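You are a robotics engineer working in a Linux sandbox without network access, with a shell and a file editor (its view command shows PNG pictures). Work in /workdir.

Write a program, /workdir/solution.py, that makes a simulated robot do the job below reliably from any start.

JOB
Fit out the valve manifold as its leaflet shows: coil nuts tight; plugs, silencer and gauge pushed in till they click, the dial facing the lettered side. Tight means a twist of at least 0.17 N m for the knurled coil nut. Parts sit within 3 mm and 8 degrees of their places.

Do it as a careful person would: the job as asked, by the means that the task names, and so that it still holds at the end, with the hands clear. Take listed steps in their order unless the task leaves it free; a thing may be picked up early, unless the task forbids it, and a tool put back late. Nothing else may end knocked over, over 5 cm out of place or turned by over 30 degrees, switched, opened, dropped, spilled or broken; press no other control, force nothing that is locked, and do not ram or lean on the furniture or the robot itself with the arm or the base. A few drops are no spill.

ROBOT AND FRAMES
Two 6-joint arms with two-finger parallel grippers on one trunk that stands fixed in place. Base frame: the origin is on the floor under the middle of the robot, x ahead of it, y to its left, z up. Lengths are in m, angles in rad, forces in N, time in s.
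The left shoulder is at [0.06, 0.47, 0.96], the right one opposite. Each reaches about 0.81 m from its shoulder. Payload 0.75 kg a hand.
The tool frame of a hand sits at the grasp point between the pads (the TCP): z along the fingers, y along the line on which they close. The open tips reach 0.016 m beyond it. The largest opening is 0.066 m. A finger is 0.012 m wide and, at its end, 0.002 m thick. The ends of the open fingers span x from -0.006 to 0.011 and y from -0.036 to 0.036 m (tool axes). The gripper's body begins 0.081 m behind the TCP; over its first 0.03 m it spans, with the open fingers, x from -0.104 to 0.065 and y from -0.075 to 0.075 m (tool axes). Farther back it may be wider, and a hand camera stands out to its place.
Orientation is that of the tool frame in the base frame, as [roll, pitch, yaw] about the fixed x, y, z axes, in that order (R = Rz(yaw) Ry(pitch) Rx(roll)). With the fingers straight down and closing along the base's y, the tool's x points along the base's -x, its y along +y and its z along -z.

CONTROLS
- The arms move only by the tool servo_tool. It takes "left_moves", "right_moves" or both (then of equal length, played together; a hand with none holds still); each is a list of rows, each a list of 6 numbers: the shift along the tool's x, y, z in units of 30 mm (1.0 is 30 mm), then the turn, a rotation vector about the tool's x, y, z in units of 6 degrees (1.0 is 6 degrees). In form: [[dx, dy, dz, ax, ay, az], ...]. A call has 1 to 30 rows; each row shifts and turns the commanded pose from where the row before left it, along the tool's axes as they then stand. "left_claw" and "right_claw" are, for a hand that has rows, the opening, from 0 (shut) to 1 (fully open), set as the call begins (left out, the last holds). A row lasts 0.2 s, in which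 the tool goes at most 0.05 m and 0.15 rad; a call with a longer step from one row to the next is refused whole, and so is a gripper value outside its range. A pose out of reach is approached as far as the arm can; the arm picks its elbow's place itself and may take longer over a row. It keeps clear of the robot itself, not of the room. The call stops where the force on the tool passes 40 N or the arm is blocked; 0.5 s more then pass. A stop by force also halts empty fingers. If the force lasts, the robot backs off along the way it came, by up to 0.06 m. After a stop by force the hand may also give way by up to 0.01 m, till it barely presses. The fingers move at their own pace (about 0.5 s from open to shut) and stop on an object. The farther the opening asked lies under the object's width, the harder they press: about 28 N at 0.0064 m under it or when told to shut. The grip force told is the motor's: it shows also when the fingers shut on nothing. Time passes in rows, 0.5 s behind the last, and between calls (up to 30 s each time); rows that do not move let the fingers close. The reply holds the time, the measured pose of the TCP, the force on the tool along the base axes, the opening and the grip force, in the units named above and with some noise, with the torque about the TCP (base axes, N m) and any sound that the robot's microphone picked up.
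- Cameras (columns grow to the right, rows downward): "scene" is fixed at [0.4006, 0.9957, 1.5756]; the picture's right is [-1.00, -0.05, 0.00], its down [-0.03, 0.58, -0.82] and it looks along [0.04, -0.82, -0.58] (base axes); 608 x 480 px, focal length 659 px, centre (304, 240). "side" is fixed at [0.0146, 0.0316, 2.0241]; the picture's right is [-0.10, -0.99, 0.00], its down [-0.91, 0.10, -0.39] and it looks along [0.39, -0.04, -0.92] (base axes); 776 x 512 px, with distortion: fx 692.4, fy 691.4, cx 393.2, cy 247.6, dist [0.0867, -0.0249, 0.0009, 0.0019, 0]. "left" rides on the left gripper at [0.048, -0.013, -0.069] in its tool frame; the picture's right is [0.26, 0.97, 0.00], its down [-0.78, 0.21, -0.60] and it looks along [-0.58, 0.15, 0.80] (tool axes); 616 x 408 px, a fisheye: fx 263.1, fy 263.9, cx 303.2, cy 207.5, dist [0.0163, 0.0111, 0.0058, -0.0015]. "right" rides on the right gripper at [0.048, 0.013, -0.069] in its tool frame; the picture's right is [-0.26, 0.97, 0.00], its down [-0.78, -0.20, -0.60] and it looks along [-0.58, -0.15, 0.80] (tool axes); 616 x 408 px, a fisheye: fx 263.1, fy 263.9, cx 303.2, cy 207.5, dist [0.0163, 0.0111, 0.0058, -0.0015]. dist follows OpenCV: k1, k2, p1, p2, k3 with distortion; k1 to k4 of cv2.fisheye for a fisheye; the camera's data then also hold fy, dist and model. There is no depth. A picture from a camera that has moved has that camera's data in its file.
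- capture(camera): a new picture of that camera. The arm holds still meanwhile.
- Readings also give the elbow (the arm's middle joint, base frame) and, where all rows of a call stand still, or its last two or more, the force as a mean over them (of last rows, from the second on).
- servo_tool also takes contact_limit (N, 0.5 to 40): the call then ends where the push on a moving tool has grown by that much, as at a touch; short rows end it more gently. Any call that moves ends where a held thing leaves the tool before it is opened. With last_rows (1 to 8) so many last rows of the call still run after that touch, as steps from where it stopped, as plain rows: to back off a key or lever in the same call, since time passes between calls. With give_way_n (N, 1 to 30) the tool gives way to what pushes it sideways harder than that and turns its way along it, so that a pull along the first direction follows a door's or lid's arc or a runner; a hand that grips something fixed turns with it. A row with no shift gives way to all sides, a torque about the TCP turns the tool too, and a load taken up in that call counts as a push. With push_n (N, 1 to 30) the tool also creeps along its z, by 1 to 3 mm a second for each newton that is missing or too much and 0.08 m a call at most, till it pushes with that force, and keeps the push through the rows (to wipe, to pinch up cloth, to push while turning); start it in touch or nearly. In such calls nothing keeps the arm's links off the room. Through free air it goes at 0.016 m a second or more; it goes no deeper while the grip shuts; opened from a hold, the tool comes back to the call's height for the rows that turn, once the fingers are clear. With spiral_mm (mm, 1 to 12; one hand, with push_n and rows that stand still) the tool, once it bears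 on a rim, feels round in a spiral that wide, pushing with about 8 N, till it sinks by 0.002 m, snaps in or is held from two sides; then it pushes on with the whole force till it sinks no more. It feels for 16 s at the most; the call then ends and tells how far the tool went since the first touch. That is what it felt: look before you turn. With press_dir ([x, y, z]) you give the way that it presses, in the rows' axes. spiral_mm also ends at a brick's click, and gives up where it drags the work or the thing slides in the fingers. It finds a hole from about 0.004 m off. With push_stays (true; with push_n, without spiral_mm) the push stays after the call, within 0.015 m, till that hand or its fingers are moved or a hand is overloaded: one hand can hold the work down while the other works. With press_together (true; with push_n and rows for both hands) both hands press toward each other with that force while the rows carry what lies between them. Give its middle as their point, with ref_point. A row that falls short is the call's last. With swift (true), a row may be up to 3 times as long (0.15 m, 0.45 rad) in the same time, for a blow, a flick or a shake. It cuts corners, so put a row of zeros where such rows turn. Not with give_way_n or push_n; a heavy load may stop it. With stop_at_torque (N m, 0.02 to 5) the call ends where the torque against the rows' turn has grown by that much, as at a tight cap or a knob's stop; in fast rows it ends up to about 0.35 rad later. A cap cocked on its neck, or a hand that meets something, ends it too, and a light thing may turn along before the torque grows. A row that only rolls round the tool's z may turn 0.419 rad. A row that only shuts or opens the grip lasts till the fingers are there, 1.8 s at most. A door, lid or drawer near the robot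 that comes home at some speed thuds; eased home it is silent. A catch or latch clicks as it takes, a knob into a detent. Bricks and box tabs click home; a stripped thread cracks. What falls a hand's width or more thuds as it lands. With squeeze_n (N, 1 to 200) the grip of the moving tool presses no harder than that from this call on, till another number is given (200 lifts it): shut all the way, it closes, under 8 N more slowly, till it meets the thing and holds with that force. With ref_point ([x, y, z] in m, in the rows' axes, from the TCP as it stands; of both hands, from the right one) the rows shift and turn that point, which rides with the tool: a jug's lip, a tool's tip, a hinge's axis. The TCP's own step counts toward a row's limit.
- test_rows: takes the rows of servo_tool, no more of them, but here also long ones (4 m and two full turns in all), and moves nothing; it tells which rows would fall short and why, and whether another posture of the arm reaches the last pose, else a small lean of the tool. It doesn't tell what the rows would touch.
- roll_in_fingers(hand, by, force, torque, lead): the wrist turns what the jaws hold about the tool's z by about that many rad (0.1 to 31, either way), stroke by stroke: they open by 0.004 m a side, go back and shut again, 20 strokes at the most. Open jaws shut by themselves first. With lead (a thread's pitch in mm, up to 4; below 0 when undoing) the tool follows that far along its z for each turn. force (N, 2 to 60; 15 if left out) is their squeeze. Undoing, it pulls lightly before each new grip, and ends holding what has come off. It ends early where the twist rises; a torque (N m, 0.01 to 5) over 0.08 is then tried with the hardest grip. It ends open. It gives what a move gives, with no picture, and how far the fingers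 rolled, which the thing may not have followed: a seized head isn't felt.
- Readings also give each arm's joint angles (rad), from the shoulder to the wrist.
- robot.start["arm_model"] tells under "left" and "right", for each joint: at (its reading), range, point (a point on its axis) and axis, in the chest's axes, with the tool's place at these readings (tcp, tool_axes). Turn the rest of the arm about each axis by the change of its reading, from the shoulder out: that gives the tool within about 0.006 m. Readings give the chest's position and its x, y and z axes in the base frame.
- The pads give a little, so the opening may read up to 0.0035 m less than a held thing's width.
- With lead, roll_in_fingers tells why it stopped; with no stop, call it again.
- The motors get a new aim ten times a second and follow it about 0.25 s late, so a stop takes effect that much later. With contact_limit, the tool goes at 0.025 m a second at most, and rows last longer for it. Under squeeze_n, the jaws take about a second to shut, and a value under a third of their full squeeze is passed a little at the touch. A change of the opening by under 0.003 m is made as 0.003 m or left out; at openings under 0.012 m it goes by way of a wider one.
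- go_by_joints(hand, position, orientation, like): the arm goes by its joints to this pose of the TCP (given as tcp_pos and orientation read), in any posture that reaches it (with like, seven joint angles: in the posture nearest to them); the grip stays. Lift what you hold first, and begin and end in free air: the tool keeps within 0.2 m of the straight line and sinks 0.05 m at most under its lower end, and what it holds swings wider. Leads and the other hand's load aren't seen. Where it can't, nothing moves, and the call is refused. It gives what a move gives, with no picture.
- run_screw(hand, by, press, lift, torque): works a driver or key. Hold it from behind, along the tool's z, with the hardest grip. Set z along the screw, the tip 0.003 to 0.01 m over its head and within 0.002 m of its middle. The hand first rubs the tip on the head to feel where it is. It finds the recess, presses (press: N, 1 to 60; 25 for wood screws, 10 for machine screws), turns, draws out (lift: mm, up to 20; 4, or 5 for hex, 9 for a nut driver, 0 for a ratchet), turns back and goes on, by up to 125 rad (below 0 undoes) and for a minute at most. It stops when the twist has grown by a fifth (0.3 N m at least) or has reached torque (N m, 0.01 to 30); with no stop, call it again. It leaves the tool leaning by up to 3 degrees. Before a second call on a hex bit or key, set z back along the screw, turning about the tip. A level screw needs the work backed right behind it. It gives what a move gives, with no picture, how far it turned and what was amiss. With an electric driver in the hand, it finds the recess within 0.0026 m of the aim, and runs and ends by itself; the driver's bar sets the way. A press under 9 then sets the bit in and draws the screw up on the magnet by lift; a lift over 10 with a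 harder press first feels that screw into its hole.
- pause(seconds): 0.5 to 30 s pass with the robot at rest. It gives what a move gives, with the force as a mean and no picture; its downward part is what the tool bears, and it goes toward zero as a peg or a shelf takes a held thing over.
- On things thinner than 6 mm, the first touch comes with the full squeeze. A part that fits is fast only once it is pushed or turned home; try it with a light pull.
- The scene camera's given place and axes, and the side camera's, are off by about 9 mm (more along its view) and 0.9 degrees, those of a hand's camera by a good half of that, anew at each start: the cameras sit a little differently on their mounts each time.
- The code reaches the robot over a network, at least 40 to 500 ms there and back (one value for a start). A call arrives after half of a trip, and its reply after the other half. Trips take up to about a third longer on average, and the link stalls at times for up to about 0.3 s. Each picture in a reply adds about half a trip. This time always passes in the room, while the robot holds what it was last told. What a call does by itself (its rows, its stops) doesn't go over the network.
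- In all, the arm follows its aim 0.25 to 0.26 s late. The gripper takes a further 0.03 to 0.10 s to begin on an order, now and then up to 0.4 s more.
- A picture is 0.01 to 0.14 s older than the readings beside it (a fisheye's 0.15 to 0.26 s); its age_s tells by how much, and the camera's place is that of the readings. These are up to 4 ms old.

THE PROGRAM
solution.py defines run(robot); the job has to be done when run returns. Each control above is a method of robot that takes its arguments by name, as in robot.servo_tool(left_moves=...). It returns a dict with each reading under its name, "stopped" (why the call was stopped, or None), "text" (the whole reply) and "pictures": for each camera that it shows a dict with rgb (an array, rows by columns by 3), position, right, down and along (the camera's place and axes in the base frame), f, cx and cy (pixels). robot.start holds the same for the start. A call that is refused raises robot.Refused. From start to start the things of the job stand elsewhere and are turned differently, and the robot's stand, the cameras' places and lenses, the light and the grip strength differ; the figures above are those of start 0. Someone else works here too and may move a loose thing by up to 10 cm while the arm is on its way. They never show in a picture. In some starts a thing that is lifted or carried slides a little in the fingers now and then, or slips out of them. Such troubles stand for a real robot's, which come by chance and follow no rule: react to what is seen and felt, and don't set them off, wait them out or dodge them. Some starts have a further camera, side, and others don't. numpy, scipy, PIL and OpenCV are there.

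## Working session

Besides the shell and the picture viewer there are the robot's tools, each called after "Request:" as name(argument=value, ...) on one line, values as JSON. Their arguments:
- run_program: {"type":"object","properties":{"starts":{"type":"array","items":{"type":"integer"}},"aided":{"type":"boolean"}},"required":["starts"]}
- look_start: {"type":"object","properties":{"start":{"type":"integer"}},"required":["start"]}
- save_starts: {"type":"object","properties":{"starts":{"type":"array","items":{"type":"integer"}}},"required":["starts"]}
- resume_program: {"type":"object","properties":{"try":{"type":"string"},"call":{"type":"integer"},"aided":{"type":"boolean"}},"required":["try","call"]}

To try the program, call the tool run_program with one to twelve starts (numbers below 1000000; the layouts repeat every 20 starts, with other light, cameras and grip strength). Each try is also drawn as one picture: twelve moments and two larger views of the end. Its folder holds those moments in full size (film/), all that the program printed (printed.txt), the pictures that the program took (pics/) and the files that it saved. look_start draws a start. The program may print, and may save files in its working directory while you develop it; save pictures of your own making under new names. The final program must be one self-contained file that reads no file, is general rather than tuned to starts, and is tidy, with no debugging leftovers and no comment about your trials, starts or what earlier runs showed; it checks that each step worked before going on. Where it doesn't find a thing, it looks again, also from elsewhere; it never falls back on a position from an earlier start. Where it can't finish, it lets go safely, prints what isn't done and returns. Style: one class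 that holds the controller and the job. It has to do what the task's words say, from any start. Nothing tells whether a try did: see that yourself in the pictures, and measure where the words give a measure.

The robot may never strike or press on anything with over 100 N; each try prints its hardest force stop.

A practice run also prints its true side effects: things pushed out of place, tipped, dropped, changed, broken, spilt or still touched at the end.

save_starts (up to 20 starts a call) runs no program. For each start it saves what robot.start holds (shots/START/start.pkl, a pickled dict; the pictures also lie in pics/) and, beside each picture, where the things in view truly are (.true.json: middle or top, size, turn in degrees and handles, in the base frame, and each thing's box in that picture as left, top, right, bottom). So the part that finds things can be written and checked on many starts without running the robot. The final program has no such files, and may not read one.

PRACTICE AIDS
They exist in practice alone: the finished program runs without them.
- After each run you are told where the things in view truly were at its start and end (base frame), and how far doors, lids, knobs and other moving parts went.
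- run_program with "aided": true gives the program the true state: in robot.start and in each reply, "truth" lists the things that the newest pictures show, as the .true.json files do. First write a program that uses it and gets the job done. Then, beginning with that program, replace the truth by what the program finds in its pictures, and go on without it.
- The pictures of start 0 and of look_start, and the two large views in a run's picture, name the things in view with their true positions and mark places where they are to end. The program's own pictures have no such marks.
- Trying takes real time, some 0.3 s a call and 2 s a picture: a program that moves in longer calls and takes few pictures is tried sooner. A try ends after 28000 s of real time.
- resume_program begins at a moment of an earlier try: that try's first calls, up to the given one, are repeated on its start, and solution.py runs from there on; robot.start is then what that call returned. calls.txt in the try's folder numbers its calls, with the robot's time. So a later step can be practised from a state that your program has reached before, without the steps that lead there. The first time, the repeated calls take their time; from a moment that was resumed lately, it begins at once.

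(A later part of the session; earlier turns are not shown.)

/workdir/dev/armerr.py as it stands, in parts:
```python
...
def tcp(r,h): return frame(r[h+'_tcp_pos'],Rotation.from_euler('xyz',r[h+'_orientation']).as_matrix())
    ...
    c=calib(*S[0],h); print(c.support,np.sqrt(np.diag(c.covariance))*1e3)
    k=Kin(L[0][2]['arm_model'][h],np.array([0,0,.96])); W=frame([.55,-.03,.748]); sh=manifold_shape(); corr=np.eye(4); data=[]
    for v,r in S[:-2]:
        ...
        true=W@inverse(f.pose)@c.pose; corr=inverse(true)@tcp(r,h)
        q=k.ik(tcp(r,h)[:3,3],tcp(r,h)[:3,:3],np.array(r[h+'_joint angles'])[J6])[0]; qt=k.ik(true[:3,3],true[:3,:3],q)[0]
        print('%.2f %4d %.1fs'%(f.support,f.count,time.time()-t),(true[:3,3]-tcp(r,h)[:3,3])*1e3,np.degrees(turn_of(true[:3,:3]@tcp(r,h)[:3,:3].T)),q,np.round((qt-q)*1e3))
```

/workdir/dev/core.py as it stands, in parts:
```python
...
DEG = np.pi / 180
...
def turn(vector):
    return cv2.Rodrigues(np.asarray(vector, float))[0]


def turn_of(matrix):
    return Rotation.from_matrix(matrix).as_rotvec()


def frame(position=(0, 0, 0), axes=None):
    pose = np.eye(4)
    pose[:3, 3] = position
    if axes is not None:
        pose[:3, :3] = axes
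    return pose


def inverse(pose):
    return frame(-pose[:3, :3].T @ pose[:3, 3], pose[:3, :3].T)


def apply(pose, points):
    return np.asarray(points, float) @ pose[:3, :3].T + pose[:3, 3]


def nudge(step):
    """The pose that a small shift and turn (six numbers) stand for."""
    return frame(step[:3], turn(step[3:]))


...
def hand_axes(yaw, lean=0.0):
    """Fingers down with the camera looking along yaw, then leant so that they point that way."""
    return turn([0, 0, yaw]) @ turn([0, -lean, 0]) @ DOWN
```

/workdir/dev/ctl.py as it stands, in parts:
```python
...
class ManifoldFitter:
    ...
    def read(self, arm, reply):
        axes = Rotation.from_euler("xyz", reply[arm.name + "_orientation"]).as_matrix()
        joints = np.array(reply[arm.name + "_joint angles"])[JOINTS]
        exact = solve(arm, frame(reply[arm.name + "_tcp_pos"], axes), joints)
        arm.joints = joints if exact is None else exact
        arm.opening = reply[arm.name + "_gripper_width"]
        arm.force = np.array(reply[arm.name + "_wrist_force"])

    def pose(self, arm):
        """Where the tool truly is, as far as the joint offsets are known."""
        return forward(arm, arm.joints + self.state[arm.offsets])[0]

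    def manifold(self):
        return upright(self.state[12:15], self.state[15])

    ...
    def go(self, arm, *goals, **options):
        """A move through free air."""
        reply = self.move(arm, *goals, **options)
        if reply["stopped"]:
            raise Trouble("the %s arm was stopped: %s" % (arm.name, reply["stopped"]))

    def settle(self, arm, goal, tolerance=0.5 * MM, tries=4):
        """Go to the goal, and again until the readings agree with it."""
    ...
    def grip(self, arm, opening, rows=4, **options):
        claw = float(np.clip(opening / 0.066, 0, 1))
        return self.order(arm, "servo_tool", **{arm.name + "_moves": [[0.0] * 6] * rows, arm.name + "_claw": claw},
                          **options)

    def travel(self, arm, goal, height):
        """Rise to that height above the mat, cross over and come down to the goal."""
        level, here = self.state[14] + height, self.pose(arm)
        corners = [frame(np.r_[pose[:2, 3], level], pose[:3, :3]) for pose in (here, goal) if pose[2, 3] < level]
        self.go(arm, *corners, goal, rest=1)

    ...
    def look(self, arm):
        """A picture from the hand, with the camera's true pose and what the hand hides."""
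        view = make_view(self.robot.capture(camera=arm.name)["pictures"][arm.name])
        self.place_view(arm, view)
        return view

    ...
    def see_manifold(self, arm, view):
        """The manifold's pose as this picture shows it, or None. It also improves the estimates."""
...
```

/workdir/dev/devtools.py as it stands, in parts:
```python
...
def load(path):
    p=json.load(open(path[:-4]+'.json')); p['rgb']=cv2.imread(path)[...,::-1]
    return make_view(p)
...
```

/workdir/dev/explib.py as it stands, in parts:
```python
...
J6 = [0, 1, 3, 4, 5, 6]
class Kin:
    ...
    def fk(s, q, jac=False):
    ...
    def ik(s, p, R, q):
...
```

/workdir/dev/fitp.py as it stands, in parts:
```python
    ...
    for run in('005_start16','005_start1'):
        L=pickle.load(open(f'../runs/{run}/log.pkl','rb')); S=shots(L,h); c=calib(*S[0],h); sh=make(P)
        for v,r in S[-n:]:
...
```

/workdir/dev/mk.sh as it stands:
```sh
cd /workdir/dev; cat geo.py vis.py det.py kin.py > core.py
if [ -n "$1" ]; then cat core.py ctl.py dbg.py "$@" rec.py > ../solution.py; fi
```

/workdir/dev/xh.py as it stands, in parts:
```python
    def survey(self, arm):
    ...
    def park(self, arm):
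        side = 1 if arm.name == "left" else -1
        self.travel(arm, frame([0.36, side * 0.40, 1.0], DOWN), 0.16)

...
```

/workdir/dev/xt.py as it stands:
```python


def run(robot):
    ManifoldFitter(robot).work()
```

Request:
run_program(starts=[2])

```text
start 2: the program ran to its end; ended at 144 s after 101 calls; force stops 3, the hardest at 40 N; side effects: none; picture: runs/008_start2/film.png
truly, at the start (base frame, m): solenoid coil middle [0.572, 0.267, 0.766], turned -20.0 degrees; solenoid coil middle [0.577, 0.193, 0.766], turned -98.0 degrees; solenoid coil middle [0.571, 0.121, 0.766], turned -170.0 degrees; knurled coil nut middle [0.49, 0.26, 0.755], turned -90.0 degrees; knurled coil nut middle [0.49, 0.194, 0.755], turned -90.0 degrees; knurled coil nut middle [0.49, 0.128, 0.755], turned -90.0 degrees; pressure gauge middle [0.59, -0.21, 0.787], turned -90.0 degrees; blanking plug middle [0.52, -0.21, 0.772], turned -90.0 degrees; blanking plug middle [0.52, -0.29, 0.772], turned -90.0 degrees; bronze silencer middle [0.59, -0.29, 0.78], turned -90.0 degrees; valve kit board middle [0.52, -0.03, 0.754], turned -90.0 degrees; valve manifold middle [0.55, -0.03, 0.79], turned -90.0 degrees
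truly, at the end (base frame, m): solenoid coil middle [0.572, 0.267, 0.766], turned -20.0 degrees; solenoid coil middle [0.577, 0.193, 0.766], turned -98.0 degrees; solenoid coil middle [0.571, 0.121, 0.766], turned -170.0 degrees; knurled coil nut middle [0.49, 0.26, 0.755], turned -90.0 degrees; knurled coil nut middle [0.49, 0.194, 0.755], turned -90.0 degrees; knurled coil nut middle [0.49, 0.128, 0.755], turned -90.0 degrees; pressure gauge middle [0.59, -0.21, 0.787], turned -90.0 degrees; blanking plug middle [0.52, -0.21, 0.772], turned -90.0 degrees; blanking plug middle [0.52, -0.29, 0.772], turned -90.0 degrees; bronze silencer middle [0.59, -0.29, 0.78], turned -90.0 degrees; valve kit board middle [0.52, -0.03, 0.754], turned -90.0 degrees; valve manifold middle [0.55, -0.03, 0.79], turned -90.0 degrees; leaflet middle [0.815, -0.203, 0.873], turned -97.0 degrees; towel middle [0.796, 0.195, 0.759], its own corners [[0.779, 0.186, 0.741], [0.737, 0.111, 0.752], [0.846, 0.11, 0.741], [0.881, 0.313, 0.741]], 25% lying open
 [ 1.3  0.5 -1.6 -0.   1.1  1.4 -0.4  0.6  0.2]
 [ 0.2  0.6 -1.  -0.   0.5  0.3  0.   0.2 -0. ]
 [ 0.8  0.3 -0.1 -0.  -0.1  0.8 -0.3  0.3 -0.1]
 [ 1.1 -0.7  1.7 -0.  -1.   1.1 -0.6  0.2 -0.1]
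 [ 1.1  1.3 -1.6 -1.3  2.   1.6 -0.3  0.2 -0.2]
 [ 2.2  0.1  1.9 -0.5  0.2  2.3 -1.2  0.2 -0.6]
 [-0.3  0.8  3.7  0.5 -1.8 -0.5 -0.5 -0.7 -1.5]
 [ 0.  -0.3  1.2  0.  -0.9  0.  -0.1 -0.1 -0.2]
 [ 0.4 -0.1  5.9 -0.2 -2.2  0.5 -1.  -0.9 -1.6]
 [ 0.2 -0.5  1.6  0.  -1.1  0.2 -0.2 -0.1 -0.2]
 [ 1.5  0.1  0.1 -0.  -0.3  1.5 -0.6  0.5 -0.1]]
 [117.5] r servo 4 {'right_claw': 0.0} p [391.2 -73.5 845.2] sl [ -2   7 -12  -1   6  -5] F [5 6 2] w 0.0 
 [121.7] r servo 17  p [ 539.9 -146.6  838.7] sl [ -2  28  -9 -10  -1  -2] F [2 1 4] w 0.0 
fit005 manifold sup 0.87 627 [547.25 -31.21 746.06] [ 0.31  0.14 -0.62]
absorb 1.07 [ -0.11   0.74   6.88  -9.32  18.93 -59.13] [547.56 -31.93 744.61  -8.68]
 [124.5] r servo 6  p [ 538.3 -147.4  778.2] sl [ -3   6 -17  -3  -4   0] F [-8 -5  3] w 0.0 
[  -1.4 -106.7   17.2 1000. ] [-11.2  -7.5   2.5] None
[  -0.7  -99.7   17.  1000. ] [-12.1  -8.2   2.7] None
[   0.   -95.2   18.8 1000. ] [-12.9  -9.5   2.9] None
[   0.3  -95.1   18.7 1000. ] [-19.7 -17.7   7.9] None
[   2.4  -96.2   18.8 1000. ] [6.8 3.4 0.6] stopped in row 3 (right hand): the force on the tool passed its limit at 40 N (the readings are from after the stop); the commanded pose is now the measured one
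[   2.9  -95.6   21.2 1000. ] [-14.4 -12.4   1.6] None
[   3.1  -95.6   21.1 1000. ] [-23.3 -20.4   5.7] None
[   3.7  -95.8   20.8 1000. ] [7.1 4.6 1. ] stopped in row 3 (right hand): the force on the tool passed its limit at 40 N (the readings are from after the stop); the commanded pose is now the measured one
[   5.2  -95.1   23.5 1000. ] [-15.3 -12.7   1.9] None
[   5.3  -95.1   23.5 1000. ] [-23.8 -20.6   5.8] None
[   5.7  -95.2   23.5 1000. ] [7.8 3.9 1.4] stopped in row 3 (right hand): the force on the tool passed its limit at 40 N (the readings are from after the stop); the commanded pose is now the measured one
[   7.5  -94.3   26.3 1000. ] [-16.  -13.1   1.5] None
fit006 manifold sup 0.87 271 [547.25 -31.35 745.47] [ 0.   -0.73 -0.57]
absorb 4.01 [ -0.15   2.78   4.27  -8.08  20.74 -59.33] [547.39 -31.54 744.29  -9.19]
 [143.7] r servo 5  p [ 548.9 -135.1  870.6] sl [ -9 -34  -4  -8   1   2] F [-1  1 -6] w 0.0 
fit007 manifold sup 0.81 853 [547.73 -30.57 744.27] [ 0.05  0.11 -0.5 ]
absorb 0.84 [  0.02   3.38   2.62  -8.03  21.54 -60.91] [547.47 -31.11 744.46  -7.42]
```

```bash
cd /workdir; sed -n '19,200p' runs/008_start2/printed.txt | cut -c1-150 | head -85
```

```text
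 [22.9] r servo 10  p [396.9 -80.4 902.2] sl [ 0 21 -6  0 -1 -3] F [2 1 3] w 66.1 
zero1
[[ 0.9  0.9  0.1 -1.3  0.6  1.2 -0.3 -0.  -0.5]
 [ 0.  -0.2  1.7  0.  -1.5  0.  -0.1 -0.1 -0.4]
 [-0.3  0.2  0.9  1.7  0.  -0.7 -0.3 -0.1 -0.4]
 [ 0.5  0.9 -0.7 -1.3  1.3  0.8 -0.1 -0.1 -0.3]
 [ 0.   0.1  0.2  0.  -0.3 -0.  -0.  -0.  -0.1]
 [ 0.1 -0.1  0.8 -0.  -0.7  0.1 -0.1 -0.  -0.2]
 [-0.3 -0.4  1.4  0.7 -1.8 -2.4 -0.  -0.  -0.2]
 [ 0.   0.3  0.6  0.  -0.8 -0.  -0.  -0.  -0.3]]
zero5
[[ 0.3  1.8 -1.8 -0.4  2.2  0.4 -0.1 -0.  -0.4]
 [ 0.2 -0.5  1.9  0.  -1.4  0.2 -0.2 -0.1 -0.3]
 [ 0.1  0.   1.  -0.  -1.   0.1 -0.1 -0.  -0.3]
 [-0.1 -0.   1.1  0.  -1.  -0.1 -0.  -0.1 -0.3]
 [ 0.   0.2  0.4  0.  -0.5 -0.  -0.  -0.  -0.2]
 [ 0.6  1.2 -1.2 -1.3  1.5  0.9 -0.1 -0.  -0.3]
 [-0.5  2.  -2.6  1.7  1.8 -0.9  0.1  0.2 -0.3]
 [-0.   0.3  0.5  0.  -0.8 -0.  -0.  -0.  -0.3]]
pause
[[ 0.1 -0.2  0.6 -0.  -0.5  0.1 -0.1 -0.  -0.1]
 [ 0.3 -0.2  1.4 -0.  -1.2  0.3 -0.2 -0.  -0.3]
 [ 0.   0.1  0.2  0.  -0.3 -0.  -0.  -0.  -0.1]
 [ 0.   0.1  0.2  0.  -0.3 -0.  -0.  -0.  -0.1]
 [ 0.2  0.8 -0.7 -0.6  0.7  0.4  0.  -0.  -0.2]
 [ 0.   0.1  0.2  0.  -0.3 -0.  -0.  -0.  -0.1]
 [-0.3 -0.1 -0.1  0.   0.2 -0.3  0.1 -0.1  0.1]
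 [ 0.   0.1  0.2  0.  -0.3 -0.  -0.  -0.  -0.1]]
down2/1
[[-0.3  1.2 -1.4  0.6 -0.6 -0.5  0.3  0.3 -0.2]
 [ 0.3  0.1  1.2  0.  -6.3  0.2  0.5  0.8 -0.4]
 [ 0.4  1.  -0.3 -0.6 -4.9  0.4  0.6  0.8 -0.4]
 [-0.2  3.4  3.6  0.9 -6.4 -0.5 -0.   0.1 -2.8]
 [-0.1  3.8  1.1  0.  -4.9 -0.1  0.3  0.3 -2.3]
 [-0.3  3.2  3.9  0.  -7.1 -0.4  0.2 -0.  -2.8]
 [ 0.   1.   3.4 -0.8 -5.   0.2  0.1 -0.1 -1.5]
 [-0.   2.9  1.1  0.  -3.9 -0.1  0.2  0.2 -1.8]]
down2/8
[[ 0.2  5.7  0.8  0.6 -2.3  0.1 -0.3 -0.  -3.2]
 [ 0.2  1.6  4.8  0.  -6.4  0.1 -0.2 -0.1 -2.2]
 [-0.3  0.8  1.3  0.  -2.1 -0.3  0.1 -0.1 -0.8]
 [-0.4  0.9  4.   0.7 -5.7 -0.6 -0.  -0.1 -1.6]
 [ 0.9  1.6  0.8 -1.3 -0.9  1.3 -0.3 -0.  -1.1]
 [-0.2  1.4  2.  -0.4 -6.2 -0.2  0.5  0.3 -1.3]
 [-0.2  2.4  7.2  0.4 -6.8 -0.3 -0.6 -0.7 -3.3]
 [-0.6  2.3  1.7  1.1 -2.  -0.9 -0.1 -0.3 -1.7]]
down2/1+3
[[ 0.   2.  -0.8 -0.4 -4.   0.1  0.6  0.6 -0.8]
 [ 0.1  1.2  1.4  0.3 -6.2 -0.1  0.4  0.6 -1. ]
 [ 0.5  1.   4.8  0.  -5.8  0.4 -0.4 -0.1 -1.9]
 [-0.   2.3  2.6  0.  -4.8 -0.1 -0.  -0.  -1.9]
 [ 0.1  3.7  3.1 -0.6 -6.   0.2 -0.  -0.1 -2.8]
 [ 0.1  3.2  1.1  0.  -4.4  0.1  0.1  0.2 -2. ]
 [-0.8  5.6 -0.4  1.7 -4.  -1.4  0.3  0.2 -2.8]
 [ 0.6  1.7  4.  -1.7 -6.9  1.1 -0.  -0.  -2. ]]
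side.5
[[ 0.5  2.5 -1.4 -0.3  2.5  0.7 -0.4 -0.1 -0.9]
 [ 0.9  1.  -0.1 -0.  -0.9  0.9 -0.3  0.4 -0.5]
 [ 0.1  0.   0.7 -0.  -0.7  0.1 -0.1 -0.  -0.2]
 [-0.1  3.6  0.5 -0.2 -0.4  1.  -0.2 -0.4 -2. ]
 [-0.   0.4 -1.  -0.   0.7 -0.   0.1  0.1  0.1]
 [ 0.3  0.  -0.1 -0.   0.   0.3 -0.1  0.1  0. ]
 [ 1.3  0.6 -4.   1.3  1.7  0.9 -0.2  1.2  0.8]
 [ 0.7  1.2 -2.2 -1.3  2.6  1.2 -0.1  0.1  0. ]
 [-0.1  3.5 -5.   1.3 -0.1 -0.5  0.6  1.  -0.4]
 [-0.2  3.3 -8.3  0.1  5.  -3.2  0.8  0.8  0.6]
 [ 0.5  1.  -2.3 -1.3  2.8  0.9  0.  -0.   0.1]
 [-0.2 -0.6  1.1  1.3 -2.1 -0.7 -0.   0.2 -0. ]]
fwd.5
[[ 1.5  0.2  0.3 -0.1 -0.6  3.5 -0.6  0.5 -0.2]
 [ 1.3  0.5 -1.6 -0.   1.1  1.4 -0.4  0.6  0.2]
 [ 0.2  0.6 -1.  -0.   0.5  0.3  0.   0.2 -0. ]
 [ 0.8  0.3 -0.1 -0.  -0.1  0.8 -0.3  0.3 -0.1]
 [ 1.1 -0.7  1.7 -0.  -1.   1.1 -0.6  0.2 -0.1]
 [ 1.1  1.3 -1.6 -1.3  2.   1.6 -0.3  0.2 -0.2]
 [ 2.2  0.1  1.9 -0.5  0.2  2.3 -1.2  0.2 -0.6]
 [-0.3  0.8  3.7  0.5 -1.8 -0.5 -0.5 -0.7 -1.5]
 [ 0.  -0.3  1.2  0.  -0.9  0.  -0.1 -0.1 -0.2]
 [ 0.4 -0.1  5.9 -0.2 -2.2  0.5 -1.  -0.9 -1.6]
 [ 0.2 -0.5  1.6  0.  -1.1  0.2 -0.2 -0.1 -0.2]
 [ 1.5  0.1  0.1 -0.  -0.3  1.5 -0.6  0.5 -0.1]]
 [117.5] r servo 4 {'right_claw': 0.0} p [391.2 -73.5 845.2] sl [ -2   7 -12  -1   6  -5] F [5 6 2] w 0.0 
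 [121.7] r servo 17  p [ 539.9 -146.6  838.7] sl [ -2  28  -9 -10  -1  -2] F [2 1 4] w 0.0 
fit005 manifold sup 0.87 627 [547.25 -31.21 746.06] [ 0.31  0.14 -0.62]
absorb 1.07 [ -0.11   0.74   6.88  -9.32  18.93 -59.13] [547.56 -31.93 744.61  -8.68]
```

```bash
cd /workdir/dev; cat > x3.py <<'E'
        arm = right; r = self.robot
        self.park(arm); self.survey(arm)
        M = self.manifold()
        axes = hand_axes(37 * DEG, 24 * DEG)
        G = frame(apply(M, [0.022, -0.056, 0.053]) - axes[:, 2] * 0.012 - axes[:, 0] * 0.003, axes)
        self.grip(arm, 0.034)
        H = G @ frame([0, 0, -0.05])
        self.travel(arm, H, 0.14)
        M2 = self.see_manifold(arm, self.look(arm))
        G = M2 @ inverse(M) @ G
        self.go(arm, G @ frame([0, 0, -0.012]), stride=0.01)
        self.settle(arm, G, tries=2)
        self.grip(arm, 0, rows=6)
        self.see_manifold(arm, self.look(arm))
        G = self.pose(arm); M = self.manifold()
        def pull(d, n):
            for i in range(n):
                o = r.servo_tool(right_moves=[list(np.r_[axes.T @ np.array(d) / 0.03 / 3, 0, 0, 0])] * 3); self.read(arm, o)
                print(np.round((self.pose(arm) - G)[:3, 3] * 1000, 1), np.round(turn_of(self.pose(arm)[:3, :3] @ G[:3, :3].T) / DEG, 1), np.round(turn([0, 0, -37 * DEG]) @ arm.force, 1), o['right_wrist_torque'], o['right_gripper_width'], o['right_gripper_force'], o['stopped'])
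                if o['stopped']: break
            self.state[12:14] = apply(self.pose(arm) @ inverse(G), M[:3, 3])[:2]
            self.see_manifold(arm, self.look(arm))
        pull(0.005 * axes[:, 1], 9)
        pull([-0.005, 0, 0], 10)
        pull([0, 0, 0.005], 7)
        pull([-0.005, 0, 0], 10)
        self.grip(arm, 0.034)
        self.go(arm, self.pose(arm) @ frame([0, 0, -0.06]))
        view = self.look(arm); self.see_manifold(arm, view)
        self.park(arm)
E
sh mk.sh xh.py x3.py xt.py
```

```text
(no output)
```

Request:
run_program(starts=[2])

```text
start 2: the program ran to its end; ended at 83 s after 53 calls; force stops 1, the hardest at 40 N; side effects: none; picture: runs/009_start2/film.png
truly, at the start (base frame, m): solenoid coil middle [0.572, 0.267, 0.766], turned -20.0 degrees; solenoid coil middle [0.577, 0.193, 0.766], turned -98.0 degrees; solenoid coil middle [0.571, 0.121, 0.766], turned -170.0 degrees; knurled coil nut middle [0.49, 0.26, 0.755], turned -90.0 degrees; knurled coil nut middle [0.49, 0.194, 0.755], turned -90.0 degrees; knurled coil nut middle [0.49, 0.128, 0.755], turned -90.0 degrees; pressure gauge middle [0.59, -0.21, 0.787], turned -90.0 degrees; blanking plug middle [0.52, -0.21, 0.772], turned -90.0 degrees; blanking plug middle [0.52, -0.29, 0.772], turned -90.0 degrees; bronze silencer middle [0.59, -0.29, 0.78], turned -90.0 degrees; valve kit board middle [0.52, -0.03, 0.754], turned -90.0 degrees; valve manifold middle [0.55, -0.03, 0.79], turned -90.0 degrees
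truly, at the end (base frame, m): solenoid coil middle [0.572, 0.267, 0.766], turned -20.0 degrees; solenoid coil middle [0.576, 0.194, 0.766], turned -98.0 degrees; solenoid coil middle [0.571, 0.122, 0.766], turned -170.0 degrees; knurled coil nut middle [0.489, 0.261, 0.755], turned -90.0 degrees; knurled coil nut middle [0.489, 0.195, 0.755], turned -90.0 degrees; knurled coil nut middle [0.489, 0.129, 0.755], turned -90.0 degrees; pressure gauge middle [0.589, -0.209, 0.787], turned -90.0 degrees; blanking plug middle [0.519, -0.209, 0.772], turned -90.0 degrees; blanking plug middle [0.519, -0.289, 0.772], turned -90.0 degrees; bronze silencer middle [0.589, -0.289, 0.78], turned -90.0 degrees; valve manifold middle [0.509, -0.022, 0.79], turned -106.0 degrees; valve kit board middle [0.519, -0.029, 0.754], turned -90.0 degrees
-0.9 -1.2 -3.8] [ 24.5 -16.1  -1.2] [0.08, 0.27, -0.07] 0.0129 33.3 None
[-35.5   5.4  -0.1] [-1.1 -1.2 -4.1] [ 23.8 -16.2  -1.9] [0.11, 0.22, -0.06] 0.0129 33.3 None
[-39.    4.9  -0.1] [-1.1 -1.1 -4.1] [ 24.  -15.7  -0.9] [0.08, 0.26, -0.07] 0.0129 32.7 None
fit008 manifold sup 0.73 607 [519.65 -23.04 745.8 ] [  0.13  -0.19 -10.87]
absorb 476.87 [  2.8    4.82  15.63 -10.12   7.05 -51.67] [ 514.14  -24.46  740.32 -118.1 ]
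absorb 0.8 [ -0.3    3.33   1.    -6.06  23.17 -59.61] [ 519.4   -23.17  745.27 -189.75]
[-41.6   4.5  -0.1] [-1.4 -0.8 -4.2] [ 17.  -15.8  -4.8] [0.43, -0.21, -0.05] 0.0129 33.7 None
[-43.7   4.4  -0.4] [-1.8 -0.4 -4.2] [ 15.1 -15.3  -5.1] [0.33, -0.2, -0.05] 0.0129 32.7 None
[-46.2   4.3  -0.2] [-2.2 -0.1 -4. ] [ 21.4 -15.8  -7.4] [0.37, -0.26, 0.02] 0.0129 32.7 None
[-49.8   4.3  -0. ] [-2.7  0.5 -3.7] [ 11.  -15.2 -10.8] [0.4, -0.21, 0.0] 0.0129 33.2 None
[-52.4   4.2   0.3] [-3.2  1.  -3.5] [  7.1 -14.8  -9. ] [0.34, -0.23, 0.0] 0.0129 33.0 None
[-53.9   4.2   0.4] [-3.5  1.2 -3.5] [ 14.  -13.  -10.7] [0.34, -0.23, -0.03] 0.0129 32.9 None
[-56.7   4.    0.5] [-3.9  1.7 -3.3] [ 12.5 -12.8 -12. ] [0.31, -0.16, -0.02] 0.0129 33.7 None
fit009 manifold sup 0.64 529 [507.52 -23.47 745.77] [  0.01  -0.22 -16.46]
absorb 283.48 [ 25.22   1.33  -3.    -4.79  28.58 -63.29] [ 488.13  -15.25  747.57 -208.89]
absorb 0.7 [ -0.3    3.57   0.58  -5.82  23.47 -59.65] [ 507.32  -23.39  745.31 -287.  ]
[-58.3   4.5   0.5] [-4.   1.4 -2.9] [ 33.5 -12.9  -8.2] [0.03, 0.49, -0.01] 0.0129 32.7 None
[-58.5   4.1   0.2] [-3.9  1.2 -2.9] [-4.9 -1.5 -0.1] [0.14, 0.09, 0.1] 0.0129 33.1 stopped in row 3 (right hand): the force on the tool passed its limit at 40 N (the readings are from after the stop); the commanded pose is now the measured one
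fit010 manifold sup 0.62 523 [506.35 -23.47 745.37] [ -0.04  -0.21 -17.02]
absorb 149.34 [  3.57   2.95   4.08  -5.75  20.66 -59.24] [ 495.94  -25.76  744.65 -288.08]
absorb 0.43 [ -0.3    3.66   0.82  -5.61  23.23 -59.51] [ 506.1   -23.4   745.2  -296.89]
 [76.4] r servo 4 {'right_claw': 0.5151515151515151} p [509.6 -83.5 812.9] sl [  0 -38   5   1  -3  -5] F [-1 -1 -1] w 33.8 
 [77.7] r servo 3  p [488.1 -93.5 852.9] sl [ -1 -67  13   5  -1   1] F [10 10 -4] w 33.8 
fit011 manifold sup 0.81 708 [506.71 -23.   745.52] [  0.03   0.3  -17.  ]
absorb 1.28 [ -0.22   2.42   0.71  -5.86  24.3  -59.81] [ 506.56  -23.27  745.94 -296.54]
 [82.8] r servo 18  p [ 358.  -398.8  998.8] sl [ -1 -12  -3  -8  10   3] F [9 4 1] w 33.8
```

```bash
cd /workdir; sed -n '19,200p' runs/009_start2/printed.txt | cut -c1-170 | head -45
```

```text
 [22.3] r servo 4 {'right_claw': 0.5151515151515151} p [509.9 -70.2 896. ] sl [ -1 -36   2   1   7  -2] F [13 11 -2] w 33.8 
 [24.3] r servo 6  p [ 549.4 -101.8  850.8] sl [-3  7 -3  2  7 -4] F [3 1 4] w 33.8 
fit005 manifold sup 0.88 818 [546.8  -31.54 745.62] [-0.02  0.14 -0.55]
absorb 0.57 [ -0.17   0.14   4.61  -7.84  20.49 -61.02] [547.45 -31.43 745.77  -7.03]
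 [26.7] r servo 4  p [560.8 -93.7 818.3] sl [ -2  12 -25   0   4   6] F [-13  -9   2] w 33.8 
settle [ 4.41 -0.18 -9.56] [-0.06  0.3   0.02]
 [27.8] r servo 2  p [568.6 -88.3 812.5] sl [-1  5  8 -6 -8  6] F [-15 -10   2] w 33.8 
settle [-1.9  -0.52 -0.49] [-0.04  0.01  0.02]
 [29.0] r servo 2  p [568.3 -87.2 812.6] sl [  0 -45  22   4 -12  -4] F [16 11 -4] w 33.8 
 [31.1] r servo 6 {'right_claw': 0.0} p [568.3 -87.5 812.8] sl [ -1 -39   6   6  -4  -9] F [14 12 -1] w 12.5 
fit006 manifold sup 0.78 621 [547.06 -31.24 746.51] [ 0.12 -0.41 -0.49]
absorb 2.57 [ -0.23   0.7    2.85  -7.14  23.13 -60.86] [547.15 -31.45 745.98  -7.79]
[ 0. -0.  0.] [-0.  -0.  -0.3] [20.5 -2.3 -2.1] [0.2, -0.04, 0.05] 0.0125 32.9 None
[-0.2  0.1  0.1] [-0.1 -0.1 -0.6] [ 8.9 -3.7 -4.1] [0.36, -0.18, 0.05] 0.0125 33.6 None
[-0.4  0.   0.1] [-0.2 -0.2 -1.1] [-0.7 -6.  -5.6] [0.4, -0.2, 0.04] 0.0125 32.8 None
[-0.8  0.1  0. ] [-0.4 -0.2 -1.5] [ 2.9 -7.7 -4.4] [0.43, -0.18, -0.03] 0.0125 33.4 None
[-1.3  0.2  0.1] [-0.7 -0.2 -1.9] [-0.7 -9.4 -4.1] [0.44, -0.14, 0.04] 0.0125 32.7 None
[-2.5 -0.3  0. ] [-1.   0.  -2.6] [-14.1 -11.1  -4.6] [0.5, -0.08, 0.01] 0.0125 33.2 None
[-3.3 -0.3  0.2] [-1.2  0.2 -2.9] [-22.7 -11.5  -4.4] [0.47, -0.12, -0.08] 0.0125 33.2 None
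[-3.7  0.1  0.5] [-1.6  0.1 -3. ] [-20.5 -14.5  -3.6] [0.44, 0.02, 0.03] 0.0125 33.6 None
[-9.8  8.6  1.1] [-1.5  0.1 -2.8] [-24.4 -10.9  -4.5] [0.25, -0.2, -0.1] 0.0125 33.1 None
fit007 manifold sup 0.79 616 [539.32 -22.5  746.88] [-0.31 -0.34 -2.51]
absorb 60.18 [ -2.28  -0.43   5.69  -4.96  21.38 -62.54] [540.05 -24.49 745.97 -14.35]
absorb 3.37 [ -0.3    2.88   1.31  -6.25  22.77 -59.47] [539.17 -21.92 745.43 -45.31]
[-10.9  11.2  -0.4] [-1.4  0.  -2.7] [ 13.7 -11.2   0.1] [0.02, 0.59, 0.03] 0.0125 33.1 None
[-11.4  11.2  -0.2] [-1.  -0.8 -2.7] [ 24.3 -12.5   0.3] [0.09, 0.39, 0.03] 0.0125 32.9 None
[-14.5  10.   -0.2] [-0.9 -1.  -3.2] [ 26.7 -13.6  -1. ] [0.15, 0.23, -0.08] 0.0129 32.8 None
[-17.2   9.4  -0.4] [-1.  -1.1 -3.4] [ 26.8 -13.8  -0.6] [0.14, 0.24, -0.08] 0.0129 32.5 None
[-20.8   8.2  -0.3] [-0.9 -1.  -3.4] [ 25.1 -14.4  -1.8] [0.13, 0.25, -0.12] 0.0129 33.0 None
[-24.8   7.6  -0.3] [-1.  -1.  -3.4] [ 19.  -14.7  -2. ] [0.29, -0.03, -0.04] 0.0129 33.0 None
[-27.4   6.8  -0.1] [-1.1 -1.2 -3.6] [ 24.9 -15.9  -1. ] [0.08, 0.31, -0.01] 0.0129 33.1 None
[-30.4   6.3  -0.3] [-0.9 -1.2 -3.8] [ 24.5 -16.1  -1.2] [0.08, 0.27, -0.07] 0.0129 33.3 None
[-35.5   5.4  -0.1] [-1.1 -1.2 -4.1] [ 23.8 -16.2  -1.9] [0.11, 0.22, -0.06] 0.0129 33.3 None
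[-39.    4.9  -0.1] [-1.1 -1.1 -4.1] [ 24.  -15.7  -0.9] [0.08, 0.26, -0.07] 0.0129 32.7 None
fit008 manifold sup 0.73 607 [519.65 -23.04 745.8 ] [  0.13  -0.19 -10.87]
absorb 476.87 [  2.8    4.82  15.63 -10.12   7.05 -51.67] [ 514.14  -24.46  740.32 -118.1 ]
absorb 0.8 [ -0.3    3.33   1.    -6.06  23.17 -59.61] [ 519.4   -23.17  745.27 -189.75]
[-41.6   4.5  -0.1] [-1.4 -0.8 -4.2] [ 17.  -15.8  -4.8] [0.43, -0.21, -0.05] 0.0129 33.7 None
[-43.7   4.4  -0.4] [-1.8 -0.4 -4.2] [ 15.1 -15.3  -5.1] [0.33, -0.2, -0.05] 0.0129 32.7 None
[-46.2   4.3  -0.2] [-2.2 -0.1 -4. ] [ 21.4 -15.8  -7.4] [0.37, -0.26, 0.02] 0.0129 32.7 None
[-49.8   4.3  -0. ] [-2.7  0.5 -3.7] [ 11.  -15.2 -10.8] [0.4, -0.21, 0.0] 0.0129 33.2 None
[-52.4   4.2   0.3] [-3.2  1.  -3.5] [  7.1 -14.8  -9. ] [0.34, -0.23, 0.0] 0.0129 33.0 None
[-53.9   4.2   0.4] [-3.5  1.2 -3.5] [ 14.  -13.  -10.7] [0.34, -0.23, -0.03] 0.0129 32.9 None
[-56.7   4.    0.5] [-3.9  1.7 -3.3] [ 12.5 -12.8 -12. ] [0.31, -0.16, -0.02] 0.0129 33.7 None
fit009 manifold sup 0.64 529 [507.52 -23.47 745.77] [  0.01  -0.22 -16.46]
```

```bash
cd /workdir/dev; cat > a8.py <<'E'
from armerr import *
np.set_printoptions(precision=2)
rows=[]
for run in('009_start2',):
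  L=pickle.load(open(f'../runs/{run}/log.pkl','rb')); h='right'
  k=Kin(L[0][2]['arm_model'][h],np.array([0,0,.96])); C=tcp(L[0][2],h)
  for n,kw,o in L[1:]:
    if h+'_moves' in kw:
        if o['stopped']: break
        for r in kw[h+'_moves']: C=C@nudge(np.array(r)*np.repeat([.03,6*DEG],3))
        raw=np.array(o[h+'_joint angles'])[J6]; T=tcp(o,h); q1=k.ik(T[:3,3],T[:3,:3],raw)[0]; qc1=k.ik(C[:3,3],C[:3,:3],raw)[0]
        tau=-k.fk(q1,True)[2].T@np.r_[o[h+'_wrist_force'],o[h+'_wrist_torque']]
        rows.append(np.r_[qc1-q1,tau])
R=np.array(rows); print(np.c_[R[:,:6]*1e3,R[:,6:]][8::2])
for j in range(6):
    A=np.c_[R[:,6+j],np.ones(len(R))]; x=np.linalg.lstsq(A,R[:,j],rcond=None)[0]; print(j,'compl mrad/Nm %.1f off %.1f res %.1f'%(x[0]*1e3,x[1]*1e3,(R[:,j]-A@x).std()*1e3))
E
python3 a8.py
```

```text
[[ -0.69   1.58   5.92 -11.09  -7.05  10.33  -0.64  -1.43  -4.32  -0.07  -2.92   0.04]
 [ -0.65 -46.72  17.9    1.18 -11.11  -3.23  -0.58   1.66   4.49  -0.12   2.94  -0.03]
 [ 14.77 -43.12   9.91  -0.16  -5.85   2.37   2.32  -1.     1.35   0.37   1.6   -0.04]
 [ 28.3  -39.58   2.32   4.77  -4.32  -0.16   4.95  -2.01  -0.43   0.84   0.5   -0.14]
 [ 40.11 -35.46  -4.28  14.21 -12.04 -11.15   7.07  -4.63  -5.36   1.16  -2.68  -0.15]
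 [ 52.71 -31.79  -9.16  18.24 -17.94  -5.61   9.13  -5.03  -6.92   1.59  -3.95  -0.13]
 [ 45.65 -47.12  19.71  15.07 -29.5   -4.9    7.36   1.52   3.3    1.39   1.86  -0.11]
 [ 53.24 -49.04  19.06  22.71  -8.96 -10.26   9.2    3.01   7.03   1.87   4.32  -0.18]
 [ 61.19 -52.1   24.92  19.67 -11.69  -4.82   9.69   2.24   6.37   1.92   3.88  -0.21]
 [ 67.04 -53.55  27.73  23.27 -12.    -4.41  10.51   2.62   6.63   2.16   3.74  -0.11]
 [ 72.19 -51.98  24.91  23.44 -11.16  -7.68  10.65   1.97   6.14   2.15   3.46  -0.14]
 [ 72.35 -58.6   22.6   24.49 -11.86 -11.05  10.22  -0.24   3.61   2.02   2.54  -0.16]
 [ 66.93 -72.11  16.31  26.09  -9.75 -12.24  10.29  -1.19   4.05   2.22   3.15  -0.06]
 [ 60.2  -84.12  11.46  23.16 -18.09  -9.01   9.15  -4.19  -0.92   1.87   0.51  -0.07]
 [ 55.   -97.29   5.22  24.05 -16.23 -11.04   8.17  -5.26  -0.29   1.68   1.31  -0.09]]
0 compl mrad/Nm 6.4 off 0.3 res 3.7
1 compl mrad/Nm 1.4 off -43.3 res 27.6
2 compl mrad/Nm 2.4 off 8.5 res 4.9
3 compl mrad/Nm 13.2 off -3.2 res 3.2
4 compl mrad/Nm -0.3 off -10.3 res 6.6
5 compl mrad/Nm 60.8 off 1.8 res 5.1
```

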